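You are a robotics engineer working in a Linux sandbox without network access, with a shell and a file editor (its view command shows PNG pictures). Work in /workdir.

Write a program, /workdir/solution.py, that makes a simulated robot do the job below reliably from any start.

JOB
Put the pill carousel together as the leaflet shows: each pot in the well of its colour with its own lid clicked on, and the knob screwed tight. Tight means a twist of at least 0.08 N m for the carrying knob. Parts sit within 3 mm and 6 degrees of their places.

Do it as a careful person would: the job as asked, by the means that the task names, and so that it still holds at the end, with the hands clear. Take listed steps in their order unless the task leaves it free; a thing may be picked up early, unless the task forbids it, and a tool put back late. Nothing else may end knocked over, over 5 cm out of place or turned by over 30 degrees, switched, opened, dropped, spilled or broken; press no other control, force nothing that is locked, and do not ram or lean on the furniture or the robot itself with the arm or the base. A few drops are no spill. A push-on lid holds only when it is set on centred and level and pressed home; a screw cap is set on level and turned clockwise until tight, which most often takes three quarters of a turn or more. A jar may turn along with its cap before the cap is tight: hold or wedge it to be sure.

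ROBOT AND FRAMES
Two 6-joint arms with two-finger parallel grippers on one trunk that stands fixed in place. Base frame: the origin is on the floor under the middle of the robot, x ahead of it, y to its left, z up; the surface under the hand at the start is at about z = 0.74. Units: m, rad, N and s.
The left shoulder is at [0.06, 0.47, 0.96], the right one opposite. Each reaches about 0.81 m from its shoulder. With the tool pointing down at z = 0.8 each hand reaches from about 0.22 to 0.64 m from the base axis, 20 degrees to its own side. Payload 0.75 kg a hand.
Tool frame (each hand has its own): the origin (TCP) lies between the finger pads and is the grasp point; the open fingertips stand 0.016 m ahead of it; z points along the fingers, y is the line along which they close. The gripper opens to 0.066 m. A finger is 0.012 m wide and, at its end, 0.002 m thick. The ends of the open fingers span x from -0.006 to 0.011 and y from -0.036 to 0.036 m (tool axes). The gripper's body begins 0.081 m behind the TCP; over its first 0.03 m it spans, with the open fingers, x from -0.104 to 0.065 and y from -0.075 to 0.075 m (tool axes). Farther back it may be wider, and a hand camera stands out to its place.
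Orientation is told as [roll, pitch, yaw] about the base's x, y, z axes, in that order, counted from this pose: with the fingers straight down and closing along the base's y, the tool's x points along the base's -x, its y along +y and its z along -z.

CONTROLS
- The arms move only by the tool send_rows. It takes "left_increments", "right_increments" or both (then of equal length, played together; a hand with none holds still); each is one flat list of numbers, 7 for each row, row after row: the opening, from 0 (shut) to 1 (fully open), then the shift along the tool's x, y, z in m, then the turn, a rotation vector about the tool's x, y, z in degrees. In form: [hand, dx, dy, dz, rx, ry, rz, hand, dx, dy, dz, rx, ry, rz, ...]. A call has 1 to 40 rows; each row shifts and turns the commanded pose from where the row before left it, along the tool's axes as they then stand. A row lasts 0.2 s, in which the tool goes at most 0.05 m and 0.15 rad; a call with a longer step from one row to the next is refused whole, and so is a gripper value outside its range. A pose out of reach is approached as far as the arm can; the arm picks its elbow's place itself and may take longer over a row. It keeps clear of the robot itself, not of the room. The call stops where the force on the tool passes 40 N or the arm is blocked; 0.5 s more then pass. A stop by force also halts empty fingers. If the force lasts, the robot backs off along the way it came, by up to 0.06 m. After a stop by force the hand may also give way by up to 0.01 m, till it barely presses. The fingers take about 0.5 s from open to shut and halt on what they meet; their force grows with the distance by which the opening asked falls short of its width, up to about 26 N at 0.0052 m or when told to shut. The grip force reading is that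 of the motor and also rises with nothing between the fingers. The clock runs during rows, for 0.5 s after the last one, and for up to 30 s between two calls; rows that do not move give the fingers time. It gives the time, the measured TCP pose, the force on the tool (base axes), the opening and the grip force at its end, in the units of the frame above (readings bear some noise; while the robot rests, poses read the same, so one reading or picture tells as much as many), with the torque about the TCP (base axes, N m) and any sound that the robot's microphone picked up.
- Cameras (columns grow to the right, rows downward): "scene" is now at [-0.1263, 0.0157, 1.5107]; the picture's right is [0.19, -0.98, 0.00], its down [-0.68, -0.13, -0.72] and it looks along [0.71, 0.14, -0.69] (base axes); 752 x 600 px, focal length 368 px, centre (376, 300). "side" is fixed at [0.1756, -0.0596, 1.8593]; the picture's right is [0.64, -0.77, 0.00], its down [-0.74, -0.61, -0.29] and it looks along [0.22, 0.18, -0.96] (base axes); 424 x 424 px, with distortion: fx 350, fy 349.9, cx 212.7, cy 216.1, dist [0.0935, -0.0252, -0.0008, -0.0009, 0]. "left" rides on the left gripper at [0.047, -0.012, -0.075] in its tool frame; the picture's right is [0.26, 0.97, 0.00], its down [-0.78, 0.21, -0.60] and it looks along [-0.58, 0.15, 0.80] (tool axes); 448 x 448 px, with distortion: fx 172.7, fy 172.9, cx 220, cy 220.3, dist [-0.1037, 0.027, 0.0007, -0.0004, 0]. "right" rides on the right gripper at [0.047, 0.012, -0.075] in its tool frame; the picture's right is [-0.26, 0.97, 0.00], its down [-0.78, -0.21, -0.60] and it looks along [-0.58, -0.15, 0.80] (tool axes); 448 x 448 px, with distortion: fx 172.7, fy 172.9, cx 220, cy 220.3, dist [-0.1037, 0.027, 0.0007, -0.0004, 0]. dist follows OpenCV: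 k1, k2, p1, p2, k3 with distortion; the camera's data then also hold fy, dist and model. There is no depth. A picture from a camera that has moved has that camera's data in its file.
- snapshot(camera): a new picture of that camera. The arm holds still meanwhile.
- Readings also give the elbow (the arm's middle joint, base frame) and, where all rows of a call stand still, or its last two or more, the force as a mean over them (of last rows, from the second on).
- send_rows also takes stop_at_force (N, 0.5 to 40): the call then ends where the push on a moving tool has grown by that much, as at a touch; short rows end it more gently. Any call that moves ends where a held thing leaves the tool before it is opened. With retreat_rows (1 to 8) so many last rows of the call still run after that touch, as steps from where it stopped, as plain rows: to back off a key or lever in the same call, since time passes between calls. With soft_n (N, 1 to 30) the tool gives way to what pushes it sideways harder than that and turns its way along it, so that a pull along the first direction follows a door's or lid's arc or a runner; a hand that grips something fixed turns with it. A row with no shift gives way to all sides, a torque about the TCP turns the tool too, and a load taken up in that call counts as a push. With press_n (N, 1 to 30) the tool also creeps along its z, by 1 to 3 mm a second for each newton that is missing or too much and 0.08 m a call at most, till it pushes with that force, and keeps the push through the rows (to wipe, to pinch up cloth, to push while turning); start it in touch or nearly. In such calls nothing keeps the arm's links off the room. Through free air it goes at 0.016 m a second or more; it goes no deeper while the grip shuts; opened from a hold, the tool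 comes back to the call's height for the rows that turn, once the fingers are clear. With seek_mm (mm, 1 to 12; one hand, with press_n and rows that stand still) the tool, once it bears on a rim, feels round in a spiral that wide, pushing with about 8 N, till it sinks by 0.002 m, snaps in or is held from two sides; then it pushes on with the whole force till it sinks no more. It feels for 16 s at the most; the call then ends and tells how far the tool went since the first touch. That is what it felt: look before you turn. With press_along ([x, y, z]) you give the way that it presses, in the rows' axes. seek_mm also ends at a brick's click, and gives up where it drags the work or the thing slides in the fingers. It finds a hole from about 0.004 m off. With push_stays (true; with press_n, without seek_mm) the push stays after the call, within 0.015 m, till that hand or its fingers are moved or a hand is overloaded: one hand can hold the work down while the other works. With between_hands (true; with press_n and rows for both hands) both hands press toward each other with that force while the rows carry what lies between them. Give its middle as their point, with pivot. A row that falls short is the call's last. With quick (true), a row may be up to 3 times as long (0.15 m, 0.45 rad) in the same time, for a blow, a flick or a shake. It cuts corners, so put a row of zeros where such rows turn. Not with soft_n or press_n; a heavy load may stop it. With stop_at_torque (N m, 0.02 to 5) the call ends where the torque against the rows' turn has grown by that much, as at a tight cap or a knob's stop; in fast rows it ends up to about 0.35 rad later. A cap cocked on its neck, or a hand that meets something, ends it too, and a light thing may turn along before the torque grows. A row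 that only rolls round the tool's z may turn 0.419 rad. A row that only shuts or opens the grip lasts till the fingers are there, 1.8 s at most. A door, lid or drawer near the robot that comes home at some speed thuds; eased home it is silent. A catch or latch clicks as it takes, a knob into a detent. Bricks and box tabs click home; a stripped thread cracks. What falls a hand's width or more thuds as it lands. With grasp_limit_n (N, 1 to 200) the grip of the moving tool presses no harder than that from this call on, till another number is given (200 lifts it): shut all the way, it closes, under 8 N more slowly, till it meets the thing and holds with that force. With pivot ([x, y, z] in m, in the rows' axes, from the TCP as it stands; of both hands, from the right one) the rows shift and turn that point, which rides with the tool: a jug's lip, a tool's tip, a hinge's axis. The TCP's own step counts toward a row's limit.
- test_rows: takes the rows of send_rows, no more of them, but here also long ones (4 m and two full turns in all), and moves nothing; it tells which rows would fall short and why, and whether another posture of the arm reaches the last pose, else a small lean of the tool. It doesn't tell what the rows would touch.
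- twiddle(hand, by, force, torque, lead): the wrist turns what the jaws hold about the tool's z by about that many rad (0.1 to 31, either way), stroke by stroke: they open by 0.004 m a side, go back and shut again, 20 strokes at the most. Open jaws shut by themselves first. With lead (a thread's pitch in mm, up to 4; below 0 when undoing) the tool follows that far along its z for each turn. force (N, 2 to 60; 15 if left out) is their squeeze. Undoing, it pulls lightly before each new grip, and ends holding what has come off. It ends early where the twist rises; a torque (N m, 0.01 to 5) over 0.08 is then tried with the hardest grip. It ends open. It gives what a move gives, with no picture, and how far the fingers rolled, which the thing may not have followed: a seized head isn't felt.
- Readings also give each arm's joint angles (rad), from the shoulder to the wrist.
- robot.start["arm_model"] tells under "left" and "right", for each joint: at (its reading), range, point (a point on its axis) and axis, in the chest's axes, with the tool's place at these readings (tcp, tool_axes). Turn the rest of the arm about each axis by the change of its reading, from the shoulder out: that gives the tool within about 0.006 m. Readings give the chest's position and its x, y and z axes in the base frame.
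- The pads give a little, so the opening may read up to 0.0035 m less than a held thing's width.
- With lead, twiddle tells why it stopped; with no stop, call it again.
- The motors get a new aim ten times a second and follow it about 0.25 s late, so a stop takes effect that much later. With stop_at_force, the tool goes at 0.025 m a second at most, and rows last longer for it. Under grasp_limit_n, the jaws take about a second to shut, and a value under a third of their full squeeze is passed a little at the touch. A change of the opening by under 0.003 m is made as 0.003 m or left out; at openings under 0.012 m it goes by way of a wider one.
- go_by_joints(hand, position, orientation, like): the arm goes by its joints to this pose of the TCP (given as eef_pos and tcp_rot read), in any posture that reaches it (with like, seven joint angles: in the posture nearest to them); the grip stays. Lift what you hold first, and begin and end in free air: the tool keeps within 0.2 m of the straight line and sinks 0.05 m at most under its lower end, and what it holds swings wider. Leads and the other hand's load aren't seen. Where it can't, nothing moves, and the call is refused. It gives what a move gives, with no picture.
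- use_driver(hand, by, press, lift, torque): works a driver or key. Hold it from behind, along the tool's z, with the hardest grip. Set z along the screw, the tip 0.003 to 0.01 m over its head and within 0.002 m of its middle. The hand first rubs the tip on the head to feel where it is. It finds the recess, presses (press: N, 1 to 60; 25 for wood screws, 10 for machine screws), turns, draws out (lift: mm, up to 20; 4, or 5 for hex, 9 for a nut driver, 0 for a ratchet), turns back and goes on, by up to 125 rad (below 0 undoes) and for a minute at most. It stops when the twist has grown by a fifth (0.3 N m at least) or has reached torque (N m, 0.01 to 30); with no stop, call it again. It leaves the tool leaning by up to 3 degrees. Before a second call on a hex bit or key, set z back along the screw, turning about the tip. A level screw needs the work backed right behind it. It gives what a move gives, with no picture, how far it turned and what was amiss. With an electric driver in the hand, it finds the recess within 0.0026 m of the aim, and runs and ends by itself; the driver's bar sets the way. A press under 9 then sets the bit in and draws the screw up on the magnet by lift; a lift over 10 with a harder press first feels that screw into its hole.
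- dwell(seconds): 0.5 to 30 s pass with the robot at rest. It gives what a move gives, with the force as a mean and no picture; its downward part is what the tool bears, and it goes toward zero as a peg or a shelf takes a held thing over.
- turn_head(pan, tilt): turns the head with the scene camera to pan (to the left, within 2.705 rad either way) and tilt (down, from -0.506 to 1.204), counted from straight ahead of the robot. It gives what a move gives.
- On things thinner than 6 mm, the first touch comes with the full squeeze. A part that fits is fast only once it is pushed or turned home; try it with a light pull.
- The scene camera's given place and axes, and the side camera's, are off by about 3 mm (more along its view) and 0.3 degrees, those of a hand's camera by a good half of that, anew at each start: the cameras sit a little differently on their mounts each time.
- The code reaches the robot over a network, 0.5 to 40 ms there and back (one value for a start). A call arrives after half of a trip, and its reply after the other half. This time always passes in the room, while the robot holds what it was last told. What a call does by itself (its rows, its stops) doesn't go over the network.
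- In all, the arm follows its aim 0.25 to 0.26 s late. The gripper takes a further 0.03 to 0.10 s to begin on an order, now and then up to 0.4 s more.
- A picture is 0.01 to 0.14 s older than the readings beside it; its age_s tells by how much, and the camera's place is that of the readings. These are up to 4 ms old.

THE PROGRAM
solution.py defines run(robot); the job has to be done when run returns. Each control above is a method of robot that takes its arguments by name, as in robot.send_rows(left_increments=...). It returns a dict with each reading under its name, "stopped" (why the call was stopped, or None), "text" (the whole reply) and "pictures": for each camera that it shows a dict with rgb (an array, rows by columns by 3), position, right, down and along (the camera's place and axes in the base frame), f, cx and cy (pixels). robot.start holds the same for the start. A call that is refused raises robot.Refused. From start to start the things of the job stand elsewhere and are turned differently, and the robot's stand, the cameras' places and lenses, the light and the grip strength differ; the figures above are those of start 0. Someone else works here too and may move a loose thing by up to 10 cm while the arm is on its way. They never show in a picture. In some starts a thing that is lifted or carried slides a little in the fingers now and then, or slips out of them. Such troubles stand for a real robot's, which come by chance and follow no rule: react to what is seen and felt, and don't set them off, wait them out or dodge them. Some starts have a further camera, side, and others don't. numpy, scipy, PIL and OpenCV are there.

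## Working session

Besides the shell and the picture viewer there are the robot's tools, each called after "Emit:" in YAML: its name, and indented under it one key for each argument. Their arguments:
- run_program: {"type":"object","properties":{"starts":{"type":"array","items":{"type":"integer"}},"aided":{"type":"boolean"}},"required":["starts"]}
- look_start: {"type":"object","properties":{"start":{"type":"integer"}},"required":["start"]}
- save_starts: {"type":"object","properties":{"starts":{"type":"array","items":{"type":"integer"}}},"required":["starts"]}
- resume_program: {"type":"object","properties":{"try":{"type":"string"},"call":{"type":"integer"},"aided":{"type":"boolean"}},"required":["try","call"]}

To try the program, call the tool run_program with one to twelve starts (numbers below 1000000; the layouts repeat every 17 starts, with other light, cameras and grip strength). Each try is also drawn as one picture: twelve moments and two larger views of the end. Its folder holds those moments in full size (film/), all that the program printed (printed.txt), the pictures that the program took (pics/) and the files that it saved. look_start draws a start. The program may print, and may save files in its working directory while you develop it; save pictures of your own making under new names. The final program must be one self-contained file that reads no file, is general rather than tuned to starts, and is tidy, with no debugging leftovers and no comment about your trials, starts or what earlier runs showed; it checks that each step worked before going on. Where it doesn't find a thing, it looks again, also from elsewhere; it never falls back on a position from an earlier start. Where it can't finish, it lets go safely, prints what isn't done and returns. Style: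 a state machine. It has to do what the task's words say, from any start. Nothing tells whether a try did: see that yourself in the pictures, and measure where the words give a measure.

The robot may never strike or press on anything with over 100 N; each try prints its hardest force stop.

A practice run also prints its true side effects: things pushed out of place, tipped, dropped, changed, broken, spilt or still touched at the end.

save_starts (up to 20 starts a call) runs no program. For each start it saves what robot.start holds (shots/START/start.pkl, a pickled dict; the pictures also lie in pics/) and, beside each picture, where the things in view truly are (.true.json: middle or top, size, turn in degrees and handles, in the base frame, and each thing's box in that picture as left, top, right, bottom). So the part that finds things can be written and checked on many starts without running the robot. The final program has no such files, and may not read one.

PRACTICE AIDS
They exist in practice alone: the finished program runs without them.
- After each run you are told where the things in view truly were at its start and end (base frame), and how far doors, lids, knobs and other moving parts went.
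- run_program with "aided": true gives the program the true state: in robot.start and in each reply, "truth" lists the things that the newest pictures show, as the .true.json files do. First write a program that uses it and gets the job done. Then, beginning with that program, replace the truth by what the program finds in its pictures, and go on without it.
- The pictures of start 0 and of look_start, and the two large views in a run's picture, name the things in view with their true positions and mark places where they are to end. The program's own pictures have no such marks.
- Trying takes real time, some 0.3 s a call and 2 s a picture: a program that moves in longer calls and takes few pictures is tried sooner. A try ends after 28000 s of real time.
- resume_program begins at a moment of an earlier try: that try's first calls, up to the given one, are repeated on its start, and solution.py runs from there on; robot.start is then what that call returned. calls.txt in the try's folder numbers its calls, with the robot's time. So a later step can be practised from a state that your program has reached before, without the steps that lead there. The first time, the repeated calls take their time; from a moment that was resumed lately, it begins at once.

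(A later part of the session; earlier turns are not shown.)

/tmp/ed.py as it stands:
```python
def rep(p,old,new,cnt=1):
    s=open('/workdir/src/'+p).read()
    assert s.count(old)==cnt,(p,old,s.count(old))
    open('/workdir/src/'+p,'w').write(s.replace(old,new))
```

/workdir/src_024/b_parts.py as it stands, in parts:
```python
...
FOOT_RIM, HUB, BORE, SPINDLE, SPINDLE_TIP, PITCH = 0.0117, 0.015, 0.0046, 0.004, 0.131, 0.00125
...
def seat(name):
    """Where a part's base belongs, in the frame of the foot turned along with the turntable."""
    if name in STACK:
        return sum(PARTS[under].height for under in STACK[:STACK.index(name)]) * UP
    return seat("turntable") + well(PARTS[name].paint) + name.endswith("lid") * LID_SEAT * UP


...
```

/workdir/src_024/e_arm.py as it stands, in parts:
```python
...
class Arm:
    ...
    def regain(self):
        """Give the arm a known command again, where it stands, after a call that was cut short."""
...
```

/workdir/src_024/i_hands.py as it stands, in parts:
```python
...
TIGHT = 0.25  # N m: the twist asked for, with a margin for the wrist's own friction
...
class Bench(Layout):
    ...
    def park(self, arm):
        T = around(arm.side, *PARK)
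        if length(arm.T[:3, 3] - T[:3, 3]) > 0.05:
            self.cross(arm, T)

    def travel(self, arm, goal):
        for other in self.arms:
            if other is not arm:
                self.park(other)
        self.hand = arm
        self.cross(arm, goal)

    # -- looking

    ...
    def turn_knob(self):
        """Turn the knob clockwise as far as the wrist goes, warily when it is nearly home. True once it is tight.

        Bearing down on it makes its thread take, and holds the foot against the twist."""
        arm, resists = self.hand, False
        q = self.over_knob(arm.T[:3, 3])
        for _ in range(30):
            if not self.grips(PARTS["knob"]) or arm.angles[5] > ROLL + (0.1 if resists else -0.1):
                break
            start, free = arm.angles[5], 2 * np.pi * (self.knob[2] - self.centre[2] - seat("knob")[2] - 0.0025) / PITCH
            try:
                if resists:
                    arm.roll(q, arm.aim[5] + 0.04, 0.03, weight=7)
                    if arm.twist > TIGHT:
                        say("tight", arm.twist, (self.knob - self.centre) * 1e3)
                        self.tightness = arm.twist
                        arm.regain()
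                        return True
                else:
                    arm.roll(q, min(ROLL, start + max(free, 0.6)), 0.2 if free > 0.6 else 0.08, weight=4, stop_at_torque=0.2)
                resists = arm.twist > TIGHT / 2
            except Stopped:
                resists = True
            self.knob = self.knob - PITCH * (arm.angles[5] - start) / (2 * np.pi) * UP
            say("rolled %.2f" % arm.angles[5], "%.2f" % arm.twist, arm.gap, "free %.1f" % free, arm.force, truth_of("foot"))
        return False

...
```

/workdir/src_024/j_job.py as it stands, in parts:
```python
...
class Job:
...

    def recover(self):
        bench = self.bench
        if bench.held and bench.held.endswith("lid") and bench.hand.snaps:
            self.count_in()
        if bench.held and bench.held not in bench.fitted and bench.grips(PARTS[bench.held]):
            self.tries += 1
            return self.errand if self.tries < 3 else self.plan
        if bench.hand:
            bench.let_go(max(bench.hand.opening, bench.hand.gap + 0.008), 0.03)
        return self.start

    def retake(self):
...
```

```bash
cd /workdir
for d in runs/025_start*; do echo == $d; grep -E "rolled|knob q|tight|first stroke" $d/dev.txt | sed -e 's/T\[.*\]\/\(.*\)$/yaw \1/' | cut -c1-130 | tail -11; done | head -150; grep -n "knob" src/b_parts.py
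```

```text
== runs/025_start170005
[954.9] rolled 1.71 0.06 0.0338 free -2.4 [ 4.4 -4.3  4.4] yaw 0/-119.0
[957.2] rolled 2.30 0.08 0.0338 free -2.9 [ 3.9 -3.5  2.2] yaw 0/-119.0
[959.1] rolled 2.74 0.07 0.0338 free -3.5 [ 2.  -3.   2.5] yaw 0/-119.0
[964.1] knob q 0.79 [ -2.78   1.24 119.79] yaw 0/-171.0
[968.7] rolled -2.15 0.05 0.0349 free -3.6 [ 3.9 -3.4  0.5] yaw 0/-119.0
[971.0] rolled -1.56 0.04 0.0349 free -4.2 [ 4.8 -4.1  0. ] yaw 0/-120.0
[973.3] rolled -0.97 0.10 0.0349 free -4.8 [ 2.3 -2.9  0.8] yaw 0/-122.0
[977.1] rolled -0.50 -0.05 0.0349 free -5.4 [-1.3  1.3  0.1] yaw 0/-123.0
[978.3] tight 0.25602787908074964 [  0.     0.   119.34]
[979.0] === tightened knob
[981.6] seated knob q 0.96 [ -0.87   0.3    1.72   4.93 -35.85  -0.  ]  yaw 0/-175.0
== runs/025_start255001
[863.9] rolled 2.75 0.04 0.0347 free -5.1 [-0.5  0.4 -0.3] yaw 0/19.0
[868.7] knob q 0.83 [  0.26   0.23 119.83] yaw 0/-172.0
[873.5] rolled -2.15 0.02 0.0339 free -3.4 [ 9.  -8.7  6.5] yaw 0/19.0
[875.9] rolled -1.55 0.05 0.0339 free -4.0 [ 8.9 -7.2  4.6] yaw 0/19.0
[878.2] rolled -0.97 0.11 0.0339 free -4.6 [ 3.1 -1.7  1.5] yaw 0/19.0
[880.9] rolled -0.65 -0.02 0.0339 free -5.1 [-6.5  7.3  0.3] yaw 0/19.0
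[882.0] rolled -0.63 0.10 0.0339 free -5.5 [-5.3  5.8 -0.1] yaw 0/19.0
[884.3] rolled -0.10 0.57 0.0339 free -5.5 [-2.8  2.7 -0.7] yaw 0/-10.0
[885.5] tight 0.7118199033364946 [  0.    0.  119.3]
[886.2] === tightened knob
[888.7] seated knob q 0.83 [  0.88   0.13   0.46  -4.6  -21.03   0.  ]  yaw 0/159.0
== runs/025_start340005
[912.2] rolled 2.75 0.01 0.0339 free -1.8 [ 3.4 -3.7  0.2] yaw 0/-114.0
[917.0] knob q 0.89 [ -0.4    0.44 120.12] yaw 0/-172.0
[921.1] rolled -2.16 0.06 0.0349 free -1.9 [ 2.  -4.2  0.4] yaw 0/-114.0
[923.4] rolled -1.57 0.04 0.0349 free -2.5 [-3.7  2.2  0.6] yaw 0/-114.0
[925.7] rolled -0.99 0.12 0.0349 free -3.1 [ 3.2 -3.9  1.3] yaw 0/-114.0
[928.6] rolled -0.57 -0.06 0.0346 free -3.7 [-2.   1.5 -0.4] yaw 0/-114.0
[929.8] rolled -0.54 0.11 0.0342 free -4.1 [ 5.6 -7.2  7.3] yaw 0/-114.0
[932.3] rolled -0.00 0.59 0.0339 free -4.1 [-1.8  0.8  1.2] yaw 0/-131.0
[933.4] tight 0.6199853324225005 [  0.     0.   119.57]
[934.1] === tightened knob
[936.8] seated knob q 0.92 [ -0.68   0.02   1.26 -24.94 -20.57  -0.  ]  yaw 0/171.0
== runs/025_start340008
[905.2] rolled 0.95 0.04 0.0339 free 1.8 [-2.7  2.5  2.9] yaw 0/-100.0
[907.7] rolled 2.74 0.02 0.0339 free 1.8 [ 6.8 -8.1  5.1] yaw 0/-100.0
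[912.6] knob q 0.90 [  0.14   0.29 120.37] yaw 0/-173.0
[916.3] rolled -2.16 0.03 0.0347 free -0.7 [ 5.2 -6.9  5.8] yaw 0/-100.0
[918.7] rolled -1.56 0.03 0.0347 free -1.2 [-10.   11.9  -1. ] yaw 0/-100.0
[921.2] rolled -0.98 0.07 0.0347 free -1.8 [-4.2  4.3 -0.2] yaw 0/-100.0
[924.9] rolled -0.58 -0.03 0.0339 free -2.4 [ 1.5 -3.1  0.2] yaw 0/-100.0
[926.0] rolled -0.57 0.23 0.0339 free -2.8 [-8.3  9.8  2.6] yaw 0/-100.0
[927.2] tight 0.47718377674022555 [  0.     0.   119.94]
[927.9] === tightened knob
[930.6] seated knob q 0.92 [ -0.21  -0.23   1.62  -6.73 -36.61   0.  ]  yaw 0/-173.0
== runs/025_start425003
[919.3] rolled 1.37 0.04 0.0348 free 0.1 [-4.   4.6  0.9] yaw 0/-82.0
[921.8] rolled 1.96 0.03 0.0348 free 0.1 [ 3.5 -6.8  3.2] yaw 0/-82.0
[924.3] rolled 2.56 0.07 0.0348 free -0.5 [ 1.4 -2.5  0. ] yaw 0/-82.0
[925.6] rolled 2.74 0.03 0.0348 free -1.1 [ 1.9 -3.   0.1] yaw 0/-82.0
[930.4] knob q 0.69 [ -1.52   2.   120.68] yaw 0/-180.0
[935.7] rolled -1.84 0.02 0.0339 free 0.9 [ 7.6 -9.9  5.4] yaw 0/-82.0
[938.0] rolled -1.25 0.08 0.0339 free 0.0 [ 6.8 -8.2  2.5] yaw 0/-82.0
[940.7] rolled -0.67 0.22 0.0339 free -0.6 [ 3.9 -6.5  1.5] yaw 0/-82.0
[941.8] tight 0.4670183636806159 [  0.     0.   120.27]
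[942.6] === tightened knob
[945.2] seated knob q 0.73 [ -0.09   0.8    0.81  11.41 -34.74   0.  ]  yaw 0/-180.0
== runs/025_start510012
[875.5] rolled -2.17 0.06 0.0348 free -10.1 [ 3.2  6.8 -1. ] yaw 0/-163.0
[877.9] rolled -1.57 0.04 0.0348 free -10.7 [ 0.1 -1.1  0.7] yaw 0/-163.0
[880.2] rolled -1.00 0.15 0.0348 free -11.3 [ -7.  -12.8  -2.2] yaw 0/-163.0
[881.4] rolled -0.95 0.14 0.0348 free -11.9 [ -8.7 -14.   -0.9] yaw 0/-163.0
[882.5] rolled -0.92 0.18 0.0348 free -11.9 [ -7.7 -13.3  -0.5] yaw 0/-163.0
[883.7] rolled -0.88 0.14 0.0348 free -12.0 [ -9.3 -13.1   0.4] yaw 0/-163.0
[884.8] rolled -0.84 0.18 0.0348 free -12.0 [-0.9 -2.5  0.2] yaw 0/-163.0
[886.0] rolled -0.80 0.17 0.0348 free -12.1 [-1.7 -2.8 -0.8] yaw 0/-163.0
[887.1] tight 0.29 [  0.     0.   118.09]
[887.9] === tightened knob
[890.6] seated knob q 0.87 [-0.94  0.39 -1.82 -1.43 28.01 -0.  ]  yaw 0/-170.0
== runs/025_start510013
[919.0] rolled 2.07 0.05 0.0349 free -3.1 [ 6.9 -7.9 10.4] yaw 0/-98.0
[921.3] rolled 2.66 0.01 0.0349 free -3.7 [ 7.6 -7.1  9.4] yaw 0/-98.0
[926.2] knob q 0.86 [ -0.22  -0.04 119.35] yaw 0/-172.0
[932.6] rolled -2.29 -0.02 0.0342 free -5.8 [-9.2  8.8 -0.2] yaw 0/-98.0
[933.8] rolled -2.25 0.04 0.0342 free -6.3 [ 2.3 -2.9  9.1] yaw 0/-98.0
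[936.5] rolled -1.66 0.05 0.034 free -6.3 [ 7.3 -8.   6.9] yaw 0/-99.0
[938.9] rolled -1.07 0.07 0.034 free -6.9 [-3.4  3.3  1.7] yaw 0/-98.0
[942.1] rolled -0.60 -0.01 0.0339 free -7.5 [-6.3  6.9  0.1] yaw 0/-99.0
[943.2] tight 0.34634953730055745 [  0.     0.   118.92]
[944.0] === tightened knob
[946.7] seated knob q 0.96 [ 0.61 -0.06  0.68 -4.23 -9.69  0.  ]  yaw 0/-173.0
== runs/025_start510014
[881.3] rolled 1.99 0.03 0.0347 free -6.2 [-4.4  4.9  0.2] yaw 0/85.0
[883.6] rolled 2.58 0.03 0.0347 free -6.8 [-2.6  3.1  0.1] yaw 0/85.0
[884.8] rolled 2.74 0.05 0.0347 free -7.4 [-3.4  3.  -0.1] yaw 0/85.0
[889.6] knob q 0.78 [ -3.03   1.94 118.66] yaw 0/178.0
[894.3] rolled -2.15 0.04 0.0339 free -9.2 [ 11.8 -11.8   3.8] yaw 0/85.0
[896.7] rolled -1.57 0.05 0.0339 free -9.8 [ 2.9 -4.  -0.4] yaw 0/84.0
[899.0] rolled -0.98 0.07 0.0339 free -10.4 [ 4.1 -2.8  0.4] yaw 0/84.0
[902.5] rolled -0.50 0.02 0.0339 free -11.0 [-5.9  5.3 -0.5] yaw 0/84.0
[903.7] tight 0.3229885151973747 [  0.     0.   118.21]
[904.4] === tightened knob
[907.1] seated knob q 0.96 [ 0.49 -0.2   0.51 11.65 -7.57 -0.  ]  yaw 0/177.0
== runs/025_start510015
[834.5] rolled 1.99 0.08 0.0338 free -0.0 [-4.   2.8  0.3] yaw 0/-98.0
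[836.9] rolled 2.58 0.05 0.0338 free -0.6 [-5.7  5.  -0.3] yaw 0/-98.0
[838.2] rolled 2.75 0.03 0.0338 free -1.2 [-5.   4.8 -0.4] yaw 0/-98.0
[843.1] knob q 0.81 [ -2.81   1.63 120.6 ] yaw 0/-178.0
[848.7] rolled -2.15 0.07 0.0348 free 0.5 [ 8.2 -7.6  0.6] yaw 0/-98.0
[851.1] rolled -1.56 0.05 0.0348 free -0.1 [ 4.4 -4.1 -0.3] yaw 0/-98.0
[853.7] rolled -0.96 0.06 0.0348 free -0.7 [ 1.7 -1.8 -0.3] yaw 0/-98.0
[857.1] rolled -0.55 0.01 0.0348 free -1.3 [-8.2  9.2 -0.3] yaw 0/-99.0
[858.2] tight 0.3127467264431723 [  0.     0.   120.17]
[859.0] === tightened knob
[861.7] seated knob q 0.90 [  0.06  -0.34   1.32   0.06 -12.45   0.  ]  yaw 0/-179.0
== runs/025_start510016
[846.2] rolled 2.57 0.04 0.0339 free -5.8 [-5.2  6.1  0.5] yaw 0/-95.0
[847.5] rolled 2.74 0.01 0.0339 free -6.4 [ 0.6 -1.5  1.6] yaw 0/-95.0
[852.5] knob q 0.80 [ -3.03   2.82 119.89] yaw 0/-176.0
[859.4] rolled -2.16 0.03 0.035 free -3.1 [ 7.6 -9.9  5.5] yaw 0/-95.0
[861.7] rolled -1.57 0.04 0.035 free -3.7 [-3.3  4.1 -0.6] yaw 0/-95.0
[864.0] rolled -0.98 0.01 0.035 free -4.3 [-2.5  2.5  0.3] yaw 0/-95.0
[866.8] rolled -0.40 0.18 0.0346 free -4.9 [ 4.8 -8.3  5.6] yaw 0/-96.0
[867.9] rolled -0.36 0.22 0.0342 free -5.4 [ 1.7 -2.9  5.5] yaw 0/-96.0
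[869.0] tight 0.2723424215170674 [  0.     0.   119.41]
[869.8] === tightened knob
[872.6] seated knob q 0.75 [  0.22   0.38   1.09   5.22 -46.15   0.01]  yaw 0/-176.0
== runs/025_start595009
[809.1] rolled 1.26 0.05 0.0338 free 1.2 [-4.7  4.9  0.4] yaw 0/167.0
[811.1] rolled 2.42 0.04 0.0338 free 1.2 [ 0.1  0.5 -0.4] yaw 0/167.0
[812.6] rolled 2.74 0.08 0.0338 free 0.0 [ 3.3 -3.9 -0.1] yaw 0/167.0
[817.4] knob q 0.84 [ -0.94   1.95 120.36] yaw 0/180.0
[821.1] rolled -2.16 0.01 0.035 free -0.7 [  8.8 -11.1   2.8] yaw 0/167.0
[823.5] rolled -1.56 0.06 0.035 free -1.3 [ 8.9 -9.   1.9] yaw 0/167.0
[825.8] rolled -0.97 0.07 0.035 free -1.9 [-1.  -0.6 -0.2] yaw 0/166.0
[828.1] rolled -0.41 0.34 0.0341 free -2.5 [ 4.1 -5.5  0.3] yaw 0/166.0
[829.2] tight 0.409098658239989 [  0.     0.   119.89]
[830.0] === tightened knob
[832.4] seated knob q 0.93 [  0.53  -0.22  -0.05 -42.94  -4.94   0.  ]  yaw 0/178.0
== runs/025_start680005
[934.3] knob q 0.86 [ -0.57   0.65 120.57] yaw 0/-168.0
[943.2] rolled -2.45 -0.00 0.035 free 0.4 [-1.9  1.9  0.6] yaw 0/-109.0
[944.3] rolled -2.42 0.03 0.035 free 0.1 [-2.   1.3  2.2] yaw 0/-109.0
[946.6] rolled -1.82 0.05 0.035 free 0.0 [-3.3  2.9  1. ] yaw 0/-109.0
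[949.0] rolled -1.23 0.05 0.035 free -0.6 [-4.7  4.3  0.5] yaw 0/-109.0
[952.1] rolled -0.66 0.25 0.035 free -1.2 [ 0.2 -0.2  3.1] yaw 0/-109.0
[953.2] rolled -0.60 0.08 0.0346 free -1.7 [ 4.1 -3.7  8.8] yaw 0/-109.0
[955.6] rolled -0.03 0.35 0.0338 free -1.8 [-0.4  0.3  7.7] yaw 0/-114.0
[956.7] tight 0.2670514810809413 [  0.     0.   120.03]
[957.5] === tightened knob
[960.1] seated knob q 0.99 [ -0.19   0.93   1.37 -14.35 -14.96   0.  ]  yaw 0/-172.0
22:    "knob": Part("teal", 0.0173, 0.0165, 0.0173, 0.003),
25:STACK = ("foot", "ring", "turntable", "long column", "dish", "short column", "knob")
```

```bash
cd /workdir && PYTHONPATH=. python3 - <<'E'
from ed import rep
rep('src/i_hands.py','''                self.park(other)
        self.hand = arm
''','''                self.park(other)
        if arm is not self.hand:
            arm.regain()  # a call that is cut short changes the command of the resting arm too
        self.hand = arm
''')
rep('src/i_hands.py','arm, resists = self.hand, False','arm, wary = self.hand, 0  # how many small steps are to come')
rep('src/i_hands.py','(0.1 if resists else -0.1)','(0.1 if wary else -0.1)')
rep('src/i_hands.py','seat("knob")[2] - 0.0025) / PITCH','seat("knob")[2] - 0.004) / PITCH')
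rep('src/i_hands.py','                if resists:\n','                if wary:\n')
rep('src/i_hands.py','''                resists = arm.twist > TIGHT / 2
            except Stopped:
                resists = True
''','''                wary = 3 if arm.twist > TIGHT / 2 else max(wary - 1, 0)
            except Stopped:
                wary = 3
''')
rep('src/j_job.py','''    def recover(self):
        bench = self.bench
''','''    def recover(self):
        bench = self.bench
        for arm in bench.arms:
            arm.regain()
''')
rep('src/j_job.py','''bench.hand.gap + 0.008), 0.03)
        return self.start
''','''bench.hand.gap + 0.008), 0.03)
        return self.survey
''')
E
cat ed.py; diff -r src src_024; cat src/h_bench.py
```

```text
def rep(p,old,new,cnt=1):
    s=open('/workdir/src/'+p).read()
    assert s.count(old)==cnt,(p,old,s.count(old))
    open('/workdir/src/'+p,'w').write(s.replace(old,new))
# ---------------------------------------------------------------- what is on the table, and the ways to reach it

LEANS = np.arange(-2, 11) / 10
TWISTS = np.arange(-1.5, 1.55, 0.15)
Stance = namedtuple("Stance", "cost arm yaw lean")


def best(stances):
    return min(filter(None, stances), key=lambda s: s.cost, default=None)


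def wide(part):
    """The gap with which the fingers come down round a part."""
    return min(OPEN, 2 * part.grip_r + 0.018)


def narrow(part):
    """The gap with which they leave it among its neighbours."""
    return min(OPEN, 2 * part.grip_r + 0.005)


class Layout:
    """The loose parts' poses, the parts fitted so far, and planning among them."""

    def __init__(self, arms):
        self.arms = arms
        self.at, self.fitted, self.fixtures, self.table = {}, ["foot"], [], None
        self.shunned = []  # tool poses at which a grip has failed
        self.drags = 0

    @property
    def centre(self):
        return self.at["foot"][:3, 3]

    def carousel(self, but=None):
        return [t for name in self.fitted if name != but for t in moved(shape(name, loose=False), seat(name))]

    def spindle(self):
        """The free length of the spindle, as a handle on the foot."""
        top = max(seat(name)[2] + PARTS[name].height for name in self.fitted)
        return Part("steel", SPINDLE, SPINDLE_TIP, SPINDLE, max(PARTS["foot"].grip_z, top + 0.003))

    def tubes(self, but=()):
        return [t for name, T in self.at.items() if name not in but
                for t in placed(self.carousel() if name == "foot" else shape(name), T)]

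    def obstacles(self, but=()):
        return posts(self.tubes(but) + self.fixtures + [PLATFORM])

    def stance(self, arm, part, spot, lean, obstacles, yaw=None, gap=None):
        """The best way for an arm to hold a part at spot with this lean, if there is one."""
        ahead, hand, found = bearing(spot - SHOULDER[arm.side]), hand_points(gap or wide(part)), None
        for twist in sorted(TWISTS, key=abs) if yaw is None else [wrapped(yaw - ahead)]:
            cost = 0.5 * twist ** 2 + 2 * (lean - 0.2) ** 2
            if found and found.cost < cost:
                break
            T = hold(part, spot, ahead + twist, lean)
            if not arm.reaches(T) or any(length(difference(T, bad) * (15, 15, 15, 1, 1, 1)) < 0.22 for bad in self.shunned):
                continue
            q = joint_angles(arm.side, T)
            points = arm_points(arm.side, q, hand)
            room = min(clearance(points, obstacles), points[2 * len(FINGER_POINTS):, 2].min() - TABLE)
            if room > 0.0015:
                cost += (0.004 / room) ** 2 + (0.15 / q[4]) ** 2 + (0.4 / (q[2] - BEND)) ** 4
                found = best([found, Stance(cost, arm, ahead + twist, lean)])
        return found

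    def to_pick(self, arm, name, lean):
        return self.stance(arm, PARTS[name], self.at[name][:3, 3], lean, self.obstacles(but=[name]))

    def at_well(self, arm, part, offset, lean, angle=0.0):
        """The stance at a place on the turntable, facing the spindle, were it turned on by angle."""
        T = swung(self.at["foot"], self.centre, angle)
        others = [t for t in placed(self.carousel(), T) if length((t.x, t.y) - apply(T, offset)[:2]) > 0.001]
        obstacles = posts(others + self.tubes(but=["foot"]) + self.fixtures + [PLATFORM])
        spot = apply(T, offset)
        stance = self.stance(arm, part, spot, lean, obstacles, bearing(self.centre - spot), narrow(part))
        if stance and arm.reaches(hold(part, spot + 0.045 * UP, stance.yaw, lean)):
            return stance

    def facing(self, arm, name):
        """By how much the turntable has to turn to have this part's well toward the arm."""
        return wrapped(bearing(SHOULDER[arm.side] - self.centre) - bearing(self.at["foot"][:3, :3] @ seat(name)))

    def to_fit(self, arm, name, lean):
        """The stance for fitting a part, if need be after the turntable is turned."""
        if name not in STACK:
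            return self.at_well(arm, PARTS[name], seat(name), lean, self.facing(arm, name))
        if name != "knob" or lean == 0:
            return self.stance(arm, PARTS[name], self.centre + (SPINDLE_TIP + 0.015) * UP, lean, self.obstacles(but=[name]))

    def wanted_turn(self, arm, name, lean):
        """By how much the turntable must turn before this pot or lid can be fitted."""
        now, ideal = self.at_well(arm, PARTS[name], seat(name), lean), self.to_fit(arm, name, lean)
        if now and now.cost < ideal.cost + 0.4:
            return 0.0
        ahead = self.facing(arm, name) + 0.3  # leaves room to turn on to the next well in the same grip
        then = self.at_well(arm, PARTS[name], seat(name), lean, ahead)
        return wrapped(ahead if then and then.cost < ideal.cost + 0.3 else ahead - 0.3)

    def to_swing(self, arm, part, offset, lean, angle):
        """The stance from which an arm can take what stands at a well through this angle."""
        stances = list(itertools.takewhile(bool, (self.at_well(arm, part, offset, lean, k * angle) for k in (0, 1, 0.5))))
        if len(stances) == 3:
            T = hold(part, apply(self.at["foot"], offset), stances[0].yaw, lean)
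            if all(arm.reaches(swung(T, self.centre, k * angle)) for k in np.linspace(0, 1, 14)):
                return stances[0]._replace(cost=sum(s.cost for s in stances))

    def to_dial(self, angle):
        """The way to turn the turntable by angle or by most of it: the stance, what is gripped, where, and how far."""
        for share in np.arange(1, 0.1, -0.15):
            ways = {}
            for colour, arm, lean in itertools.product(COLOURS, self.arms, LEANS):
                top = next((name for name in (colour + " lid", colour + " pot") if name in self.fitted), None)
                part, offset = PARTS[top] if top else WELL, seat(top or colour + " pot")
                stance = self.to_swing(arm, part, offset, lean, share * angle)
                if stance and stance.cost < 12:
                    ways[stance.cost] = stance, part, offset, share * angle
            if ways:
                return ways[min(ways)]
        raise Setback("no hand can turn the turntable")

    def to_retake(self, name):
        """The stance for gripping a lid or the knob where it sits."""
        if name == "knob":
            return best(self.stance(arm, PARTS[name], self.centre + seat(name), 0, self.obstacles(but=["foot"]))
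                        for arm in self.arms)
        return best(self.at_well(arm, PARTS[name], seat(name), lean) for arm, lean in itertools.product(self.arms, LEANS))

    def to_drag(self, spot):
        obstacles = self.obstacles(but=["foot"])
        return best(self.stance(arm, self.spindle(), spot, lean, obstacles)
                    and self.stance(arm, self.spindle(), self.centre, lean, obstacles)
                    for arm, lean in itertools.product(self.arms, LEANS))

    def direct(self, name):
        """The best stance for picking a part up so that it can be fitted in the same grip."""
        ways = []
        for arm, lean in itertools.product(self.arms, LEANS):
            pick = self.to_pick(arm, name, lean)
            put = pick and self.to_fit(arm, name, lean)
            ways.append(put and pick._replace(cost=pick.cost + put.cost))
        return best(ways)

    def handy(self, name, spot, site):
        """Whether a part at spot can still be picked up with the pots and lids on a carousel that stands at site."""
        later = [other for other in self.at if list(PARTS).index(other) > list(PARTS).index(name)]
        built = STACK[:STACK.index(name)] if name in STACK else STACK[:3]
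        tubes = [t for under in built for t in moved(shape(under), site + seat(under))]
        if name not in STACK[:3]:
            tubes.append(Tube("", 0.093, 0, TABLE + seat("red lid")[2] + PARTS["red lid"].height, 0, *site[:2]))
        obstacles = posts(tubes + self.tubes(but=self.at.keys() - later) + self.fixtures + [PLATFORM])
        stances = (self.stance(arm, PARTS[name], spot, lean, obstacles) for lean in LEANS for arm in self.arms)
        return any(stance and stance.cost < 3 for stance in stances)

    def to_park(self, arm, name, lean, site=None, anywhere=False):
        """A free spot on the table where this arm can set a part down, and the stance there.

        Unless anywhere will do, the part can be fitted from there at once, or when the foot has been brought to site."""
        part, was = PARTS[name], self.at.pop(name, None)
        obstacles = self.obstacles()
        track = np.linspace(self.centre, self.centre if site is None else site, 6)
        taken = np.vstack([obstacles, posts(Tube("", 0.11, 0, 0, 0, x, y) for x, y, _ in track)])
        margin = int((part.r + 0.025) / CELL)
        inside = cv2.erode(np.uint8(self.table), np.ones((2 * margin + 1,) * 2, np.uint8), borderValue=0) > 0
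        spots = GRID[::3, ::3][inside[::3, ::3]]
        room = (length(spots[:, None, :2] - taken[:, :2]) - taken[:, 2]).min(1) - part.r
        out = length((spots - SHOULDER[arm.side])[:, :2])
        cost = (0.012 / np.maximum(room, 1e-3)) ** 2 + 3 * length(spots - self.centre) + 10 * np.maximum(out - 0.58, 0)
        found, trials = None, 0
        for k in [k for k in np.argsort(cost) if room[k] > 0.012 and out[k] < 0.75][:400]:
            self.at[name], stance = pose(p=spots[k]), self.stance(arm, part, spots[k], lean, obstacles)
            if not stance or stance.cost > 3 or trials > 40:
                continue
            trials += 1
            if anywhere or (self.direct(name) if site is None else self.handy(name, spots[k], site)):
                found = spots[k], stance
                break
        self.at.pop(name, None)
        if was is not None:
            self.at[name] = was
        return found

    def to_shift(self, name, site=None):
        """The stance for picking a part up in order to park it."""
        picks = filter(None, (self.to_pick(arm, name, lean) for arm in self.arms for lean in LEANS))
        return next((s for s in sorted(picks, key=lambda s: s.cost) if self.to_park(s.arm, name, s.lean, site)), None)

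    def foot_place(self):
        """Where the foot should stand so that both arms can work at it, and the parts that are in its way."""
        spots = np.vstack([self.centre, GRID[::2, ::2][self.table[::2, ::2]]])
        ways = spots - self.centre
        ease = 0.008 * (length(ways) == 0)
        left, right = (length((spots - SHOULDER[side])[:, :2]) - ease for side in SHOULDER)
        fixed = posts(self.fixtures + [PLATFORM])
        room = (length(spots[:, None, :2] - fixed[:, :2]) - fixed[:, 2]).min(1) + ease
        fine = (left < 0.562) & (right < 0.72) & (room > 0.14) & (spots[:, 0] + ease > GRID[self.table][:, 0].min() + 0.11)
        if not fine.any():
            raise Setback("there is no place for the foot that both arms reach")
        cost = np.where(fine, 4 * length(ways) + 20 * np.maximum(right - 0.68, 0), np.inf)
        cost += (0.3 + 0.5 * self.drags + 40 * np.maximum(left - 0.555, 0)) * (ease == 0)
        blocks, sweep = {}, max(PARTS[name].r for name in self.fitted)
        for name in self.at.keys() - {"foot"}:
            p, r = self.at[name][:3, 3], PARTS[name].r + 0.008
            along = np.clip(ways @ (p - self.centre) / (length(ways) ** 2 + 1e-12), 0, 1)
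            blocks[name] = (along > 0) & (length(self.centre + along[:, None] * ways - p) < sweep + r)
            if name not in STACK[:3] and "turntable" not in self.fitted:
                blocks[name] |= length(spots - p) + ease / 2 < PARTS["turntable"].r + r
            cost += blocks[name] * (3 if name == "turntable" else 1)
        k = 0 if fine[0] and "turntable" in self.fitted else cost.argmin()
        return spots[k], [name for name in PARTS if name in blocks and blocks[name][k]]Traceback (most recent call last):
  File "<stdin>", line 2, in <module>
  File "/workdir/ed.py", line 2, in rep
    s=open('/workdir/src/'+p).read()
      ~~~~^^^^^^^^^^^^^^^^^^^
FileNotFoundError: [Errno 2] No such file or directory: '/workdir/src/src/i_hands.py'
```

```bash
cd /workdir && PYTHONPATH=. python3 - <<'E'
from ed import rep
rep('i_hands.py','''                self.park(other)
        self.hand = arm
''','''                self.park(other)
        if arm is not self.hand:
            arm.regain()  # a call that is cut short changes the command of the resting arm too
        self.hand = arm
''')
rep('i_hands.py','arm, resists = self.hand, False','arm, wary = self.hand, 0  # how many small steps are to come')
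rep('i_hands.py','(0.1 if resists else -0.1)','(0.1 if wary else -0.1)')
rep('i_hands.py','seat("knob")[2] - 0.0025) / PITCH','seat("knob")[2] - 0.004) / PITCH')
rep('i_hands.py','                if resists:\n','                if wary:\n')
rep('i_hands.py','''                resists = arm.twist > TIGHT / 2
            except Stopped:
                resists = True
''','''                wary = 3 if arm.twist > TIGHT / 2 else max(wary - 1, 0)
            except Stopped:
                wary = 3
''')
rep('j_job.py','''    def recover(self):
        bench = self.bench
''','''    def recover(self):
        bench = self.bench
        for arm in bench.arms:
            arm.regain()
''')
rep('j_job.py','''bench.hand.gap + 0.008), 0.03)
        return self.start
''','''bench.hand.gap + 0.008), 0.03)
        return self.survey
''')
E
diff -r src src_024; cat src/a_base.py src/b_parts.py; ./build.sh exp/full.py
```

```text
diff -r src/i_hands.py src_024/i_hands.py
47,48d46
<         if arm is not self.hand:
<             arm.regain()  # a call that is cut short changes the command of the resting arm too
374c372
<         arm, wary = self.hand, 0  # how many small steps are to come
---
>         arm, resists = self.hand, False
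377c375
<             if not self.grips(PARTS["knob"]) or arm.angles[5] > ROLL + (0.1 if wary else -0.1):
---
>             if not self.grips(PARTS["knob"]) or arm.angles[5] > ROLL + (0.1 if resists else -0.1):
379c377
<             start, free = arm.angles[5], 2 * np.pi * (self.knob[2] - self.centre[2] - seat("knob")[2] - 0.004) / PITCH
---
>             start, free = arm.angles[5], 2 * np.pi * (self.knob[2] - self.centre[2] - seat("knob")[2] - 0.0025) / PITCH
381c379
<                 if wary:
---
>                 if resists:
390c388
<                 wary = 3 if arm.twist > TIGHT / 2 else max(wary - 1, 0)
---
>                 resists = arm.twist > TIGHT / 2
392c390
<                 wary = 3
---
>                 resists = True
diff -r src/j_job.py src_024/j_job.py
243,244d242
<         for arm in bench.arms:
<             arm.regain()
252c250
<         return self.survey
---
>         return self.start
"""Put the pill carousel together in the leaflet's order.

The head's camera finds the parts, and the hands' cameras measure each one from close by. Each part is picked up,
fitted and checked before the next: a lid counts once it has clicked, and the knob once it resists a firm twist.
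The state machine is the class Job at the end of the file.
"""
import itertools
from collections import namedtuple

import cv2
import numpy as np
from scipy.optimize import least_squares
from scipy.spatial.transform import Rotation

# ---------------------------------------------------------------- geometry

UP = np.array([0.0, 0.0, 1.0])
FINGERS_DOWN = np.diag([-1.0, 1.0, -1.0])


def turn(vector):
    return Rotation.from_rotvec(vector).as_matrix()


def turn_vector(R):
    return Rotation.from_matrix(R).as_rotvec()


def about_y(a):
    c, s = np.cos(a), np.sin(a)
    return np.array([[c, 0, s], [0, 1, 0], [-s, 0, c]])


def about_z(a):
    c, s = np.cos(a), np.sin(a)
    return np.array([[c, -s, 0], [s, c, 0], [0, 0, 1]])


def pose(R=np.eye(3), p=(0, 0, 0)):
    T = np.eye(4)
    T[:3, :3], T[:3, 3] = R, p
    return T


def inverse(T):
    return pose(T[:3, :3].T, -T[:3, :3].T @ T[:3, 3])


def apply(T, points):
    return np.asarray(points) @ T[:3, :3].T + T[:3, 3]


def shifted(T, by):
    return pose(T[:3, :3], T[:3, 3] + by)


def between(A, B, share):
    R = turn(share * turn_vector(B[:3, :3] @ A[:3, :3].T)) @ A[:3, :3]
    return pose(R, A[:3, 3] + share * (B[:3, 3] - A[:3, 3]))


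def swung(T, centre, angle):
    """T turned about the upright axis through centre."""
    c = np.array([centre[0], centre[1], 0.0])
    return pose(about_z(angle), c) @ pose(p=-c) @ T


def length(v):
    return np.linalg.norm(v, axis=-1)


def bearing(v):
    return np.arctan2(v[1], v[0])


def heading(angle):
    return np.stack([np.cos(angle), np.sin(angle), np.zeros_like(angle)], -1)


def wrapped(angle):
    return (angle + np.pi) % (2 * np.pi) - np.pi


def aimed(yaw, lean):
    """Tool axes: fingers down, their tips leaning forward toward yaw."""
    return about_z(yaw) @ about_y(-lean) @ FINGERS_DOWN


class Setback(Exception):
    """A step did not work out; it may be tried again."""


class Stopped(Setback):
    """The robot cut a move short."""


class Moved(Setback):
    """A part was found a little away from the place that the plan was made for."""
# ---------------------------------------------------------------- the kit

TABLE = 0.74
Tube = namedtuple("Tube", "paint r z0 z1 bore x y", defaults=(0.0, 0.0, 0.0))
Part = namedtuple("Part", "paint r height grip_r grip_z")  # grip_z: how high above its base the fingertips stay

COLOURS = ("green", "yellow", "orange", "red", "pink", "purple", "blue")  # the leaflet's order, anticlockwise
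WELL_STEP = 2 * np.pi / len(COLOURS)
WELL_CIRCLE, WELL_RIM, PLATE, LID_SEAT = 0.067, 0.0128, 0.0045, 0.0262
FOOT_RIM, HUB, BORE, SPINDLE, SPINDLE_TIP, PITCH = 0.0117, 0.015, 0.0046, 0.004, 0.131, 0.00125
THREAD = Tube("gleam", SPINDLE, 0.12, 0.132)  # the spindle's bright end

PARTS = {  # in the leaflet's order
    "foot": Part("steel", 0.08, 0.016, SPINDLE, 0.075),
    "ring": Part("black", 0.0275, 0.008, 0.0275, 0.001),
    "turntable": Part("white", 0.098, 0.028, HUB, 0.01),
    **{c + " pot": Part(c, 0.021, 0.0333, 0.0208, 0.018) for c in COLOURS},
    **{c + " lid": Part(c, 0.0245, 0.0115, 0.0245, 0.0035) for c in COLOURS},
    "long column": Part("steel", 0.0129, 0.04, 0.0129, 0.022),
    "dish": Part("white", 0.029, 0.014, 0.029, 0.003),
    "short column": Part("steel", 0.0099, 0.012, 0.0099, 0.0028),
    "knob": Part("teal", 0.0173, 0.0165, 0.0173, 0.003),
}
WELL = Part("white", 0.0255, WELL_RIM - PLATE, 0.0255, 0.003)  # an empty well, as a handle on the turntable
STACK = ("foot", "ring", "turntable", "long column", "dish", "short column", "knob")


def well(colour):
    """A well's middle on the turntable's plate."""
    return WELL_CIRCLE * heading(WELL_STEP * COLOURS.index(colour)) + PLATE * UP


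def seat(name):
    """Where a part's base belongs, in the frame of the foot turned along with the turntable."""
    if name in STACK:
        return sum(PARTS[under].height for under in STACK[:STACK.index(name)]) * UP
    return seat("turntable") + well(PARTS[name].paint) + name.endswith("lid") * LID_SEAT * UP


def shape(name, loose=True):
    """A part as tubes along z, standing on its origin. Walls that mirror their surroundings have no paint to go by."""
    paint, r, height = PARTS[name][:3]
    hole = [Tube("hole", BORE, height, height + 1e-4)] if loose and name in STACK[1:-1] else []
    if name == "foot":
        return [Tube(paint, r, 0, FOOT_RIM), Tube("mirror", SPINDLE, FOOT_RIM, THREAD.z0),
                Tube(paint, SPINDLE, THREAD.z0, SPINDLE_TIP)]
    if name == "ring":
        return [Tube("mirror", r, 0, height - 0.001), Tube(paint, r, height - 0.001, height), *hole]
    if name == "turntable":
        rims = [Tube(c, 0.0255, PLATE, WELL_RIM, 0.0219, *well(c)[:2]) for c in COLOURS]
        return [Tube(paint, r, 0, PLATE), Tube(paint, HUB, PLATE, height), *rims, *hole]
    return [Tube(paint, r, 0, height), *hole]


def moved(tubes, by):
    return [t._replace(x=t.x + by[0], y=t.y + by[1], z0=t.z0 + by[2], z1=t.z1 + by[2]) for t in tubes]


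def placed(tubes, T):
    """Tubes set upright at the pose T."""
    spots = apply(T, [(t.x, t.y, 0) for t in tubes])
    return [t._replace(x=x, y=y, z0=t.z0 + T[2, 3], z1=t.z1 + T[2, 3]) for t, (x, y, _) in zip(tubes, spots)]


1843 solution.py
```

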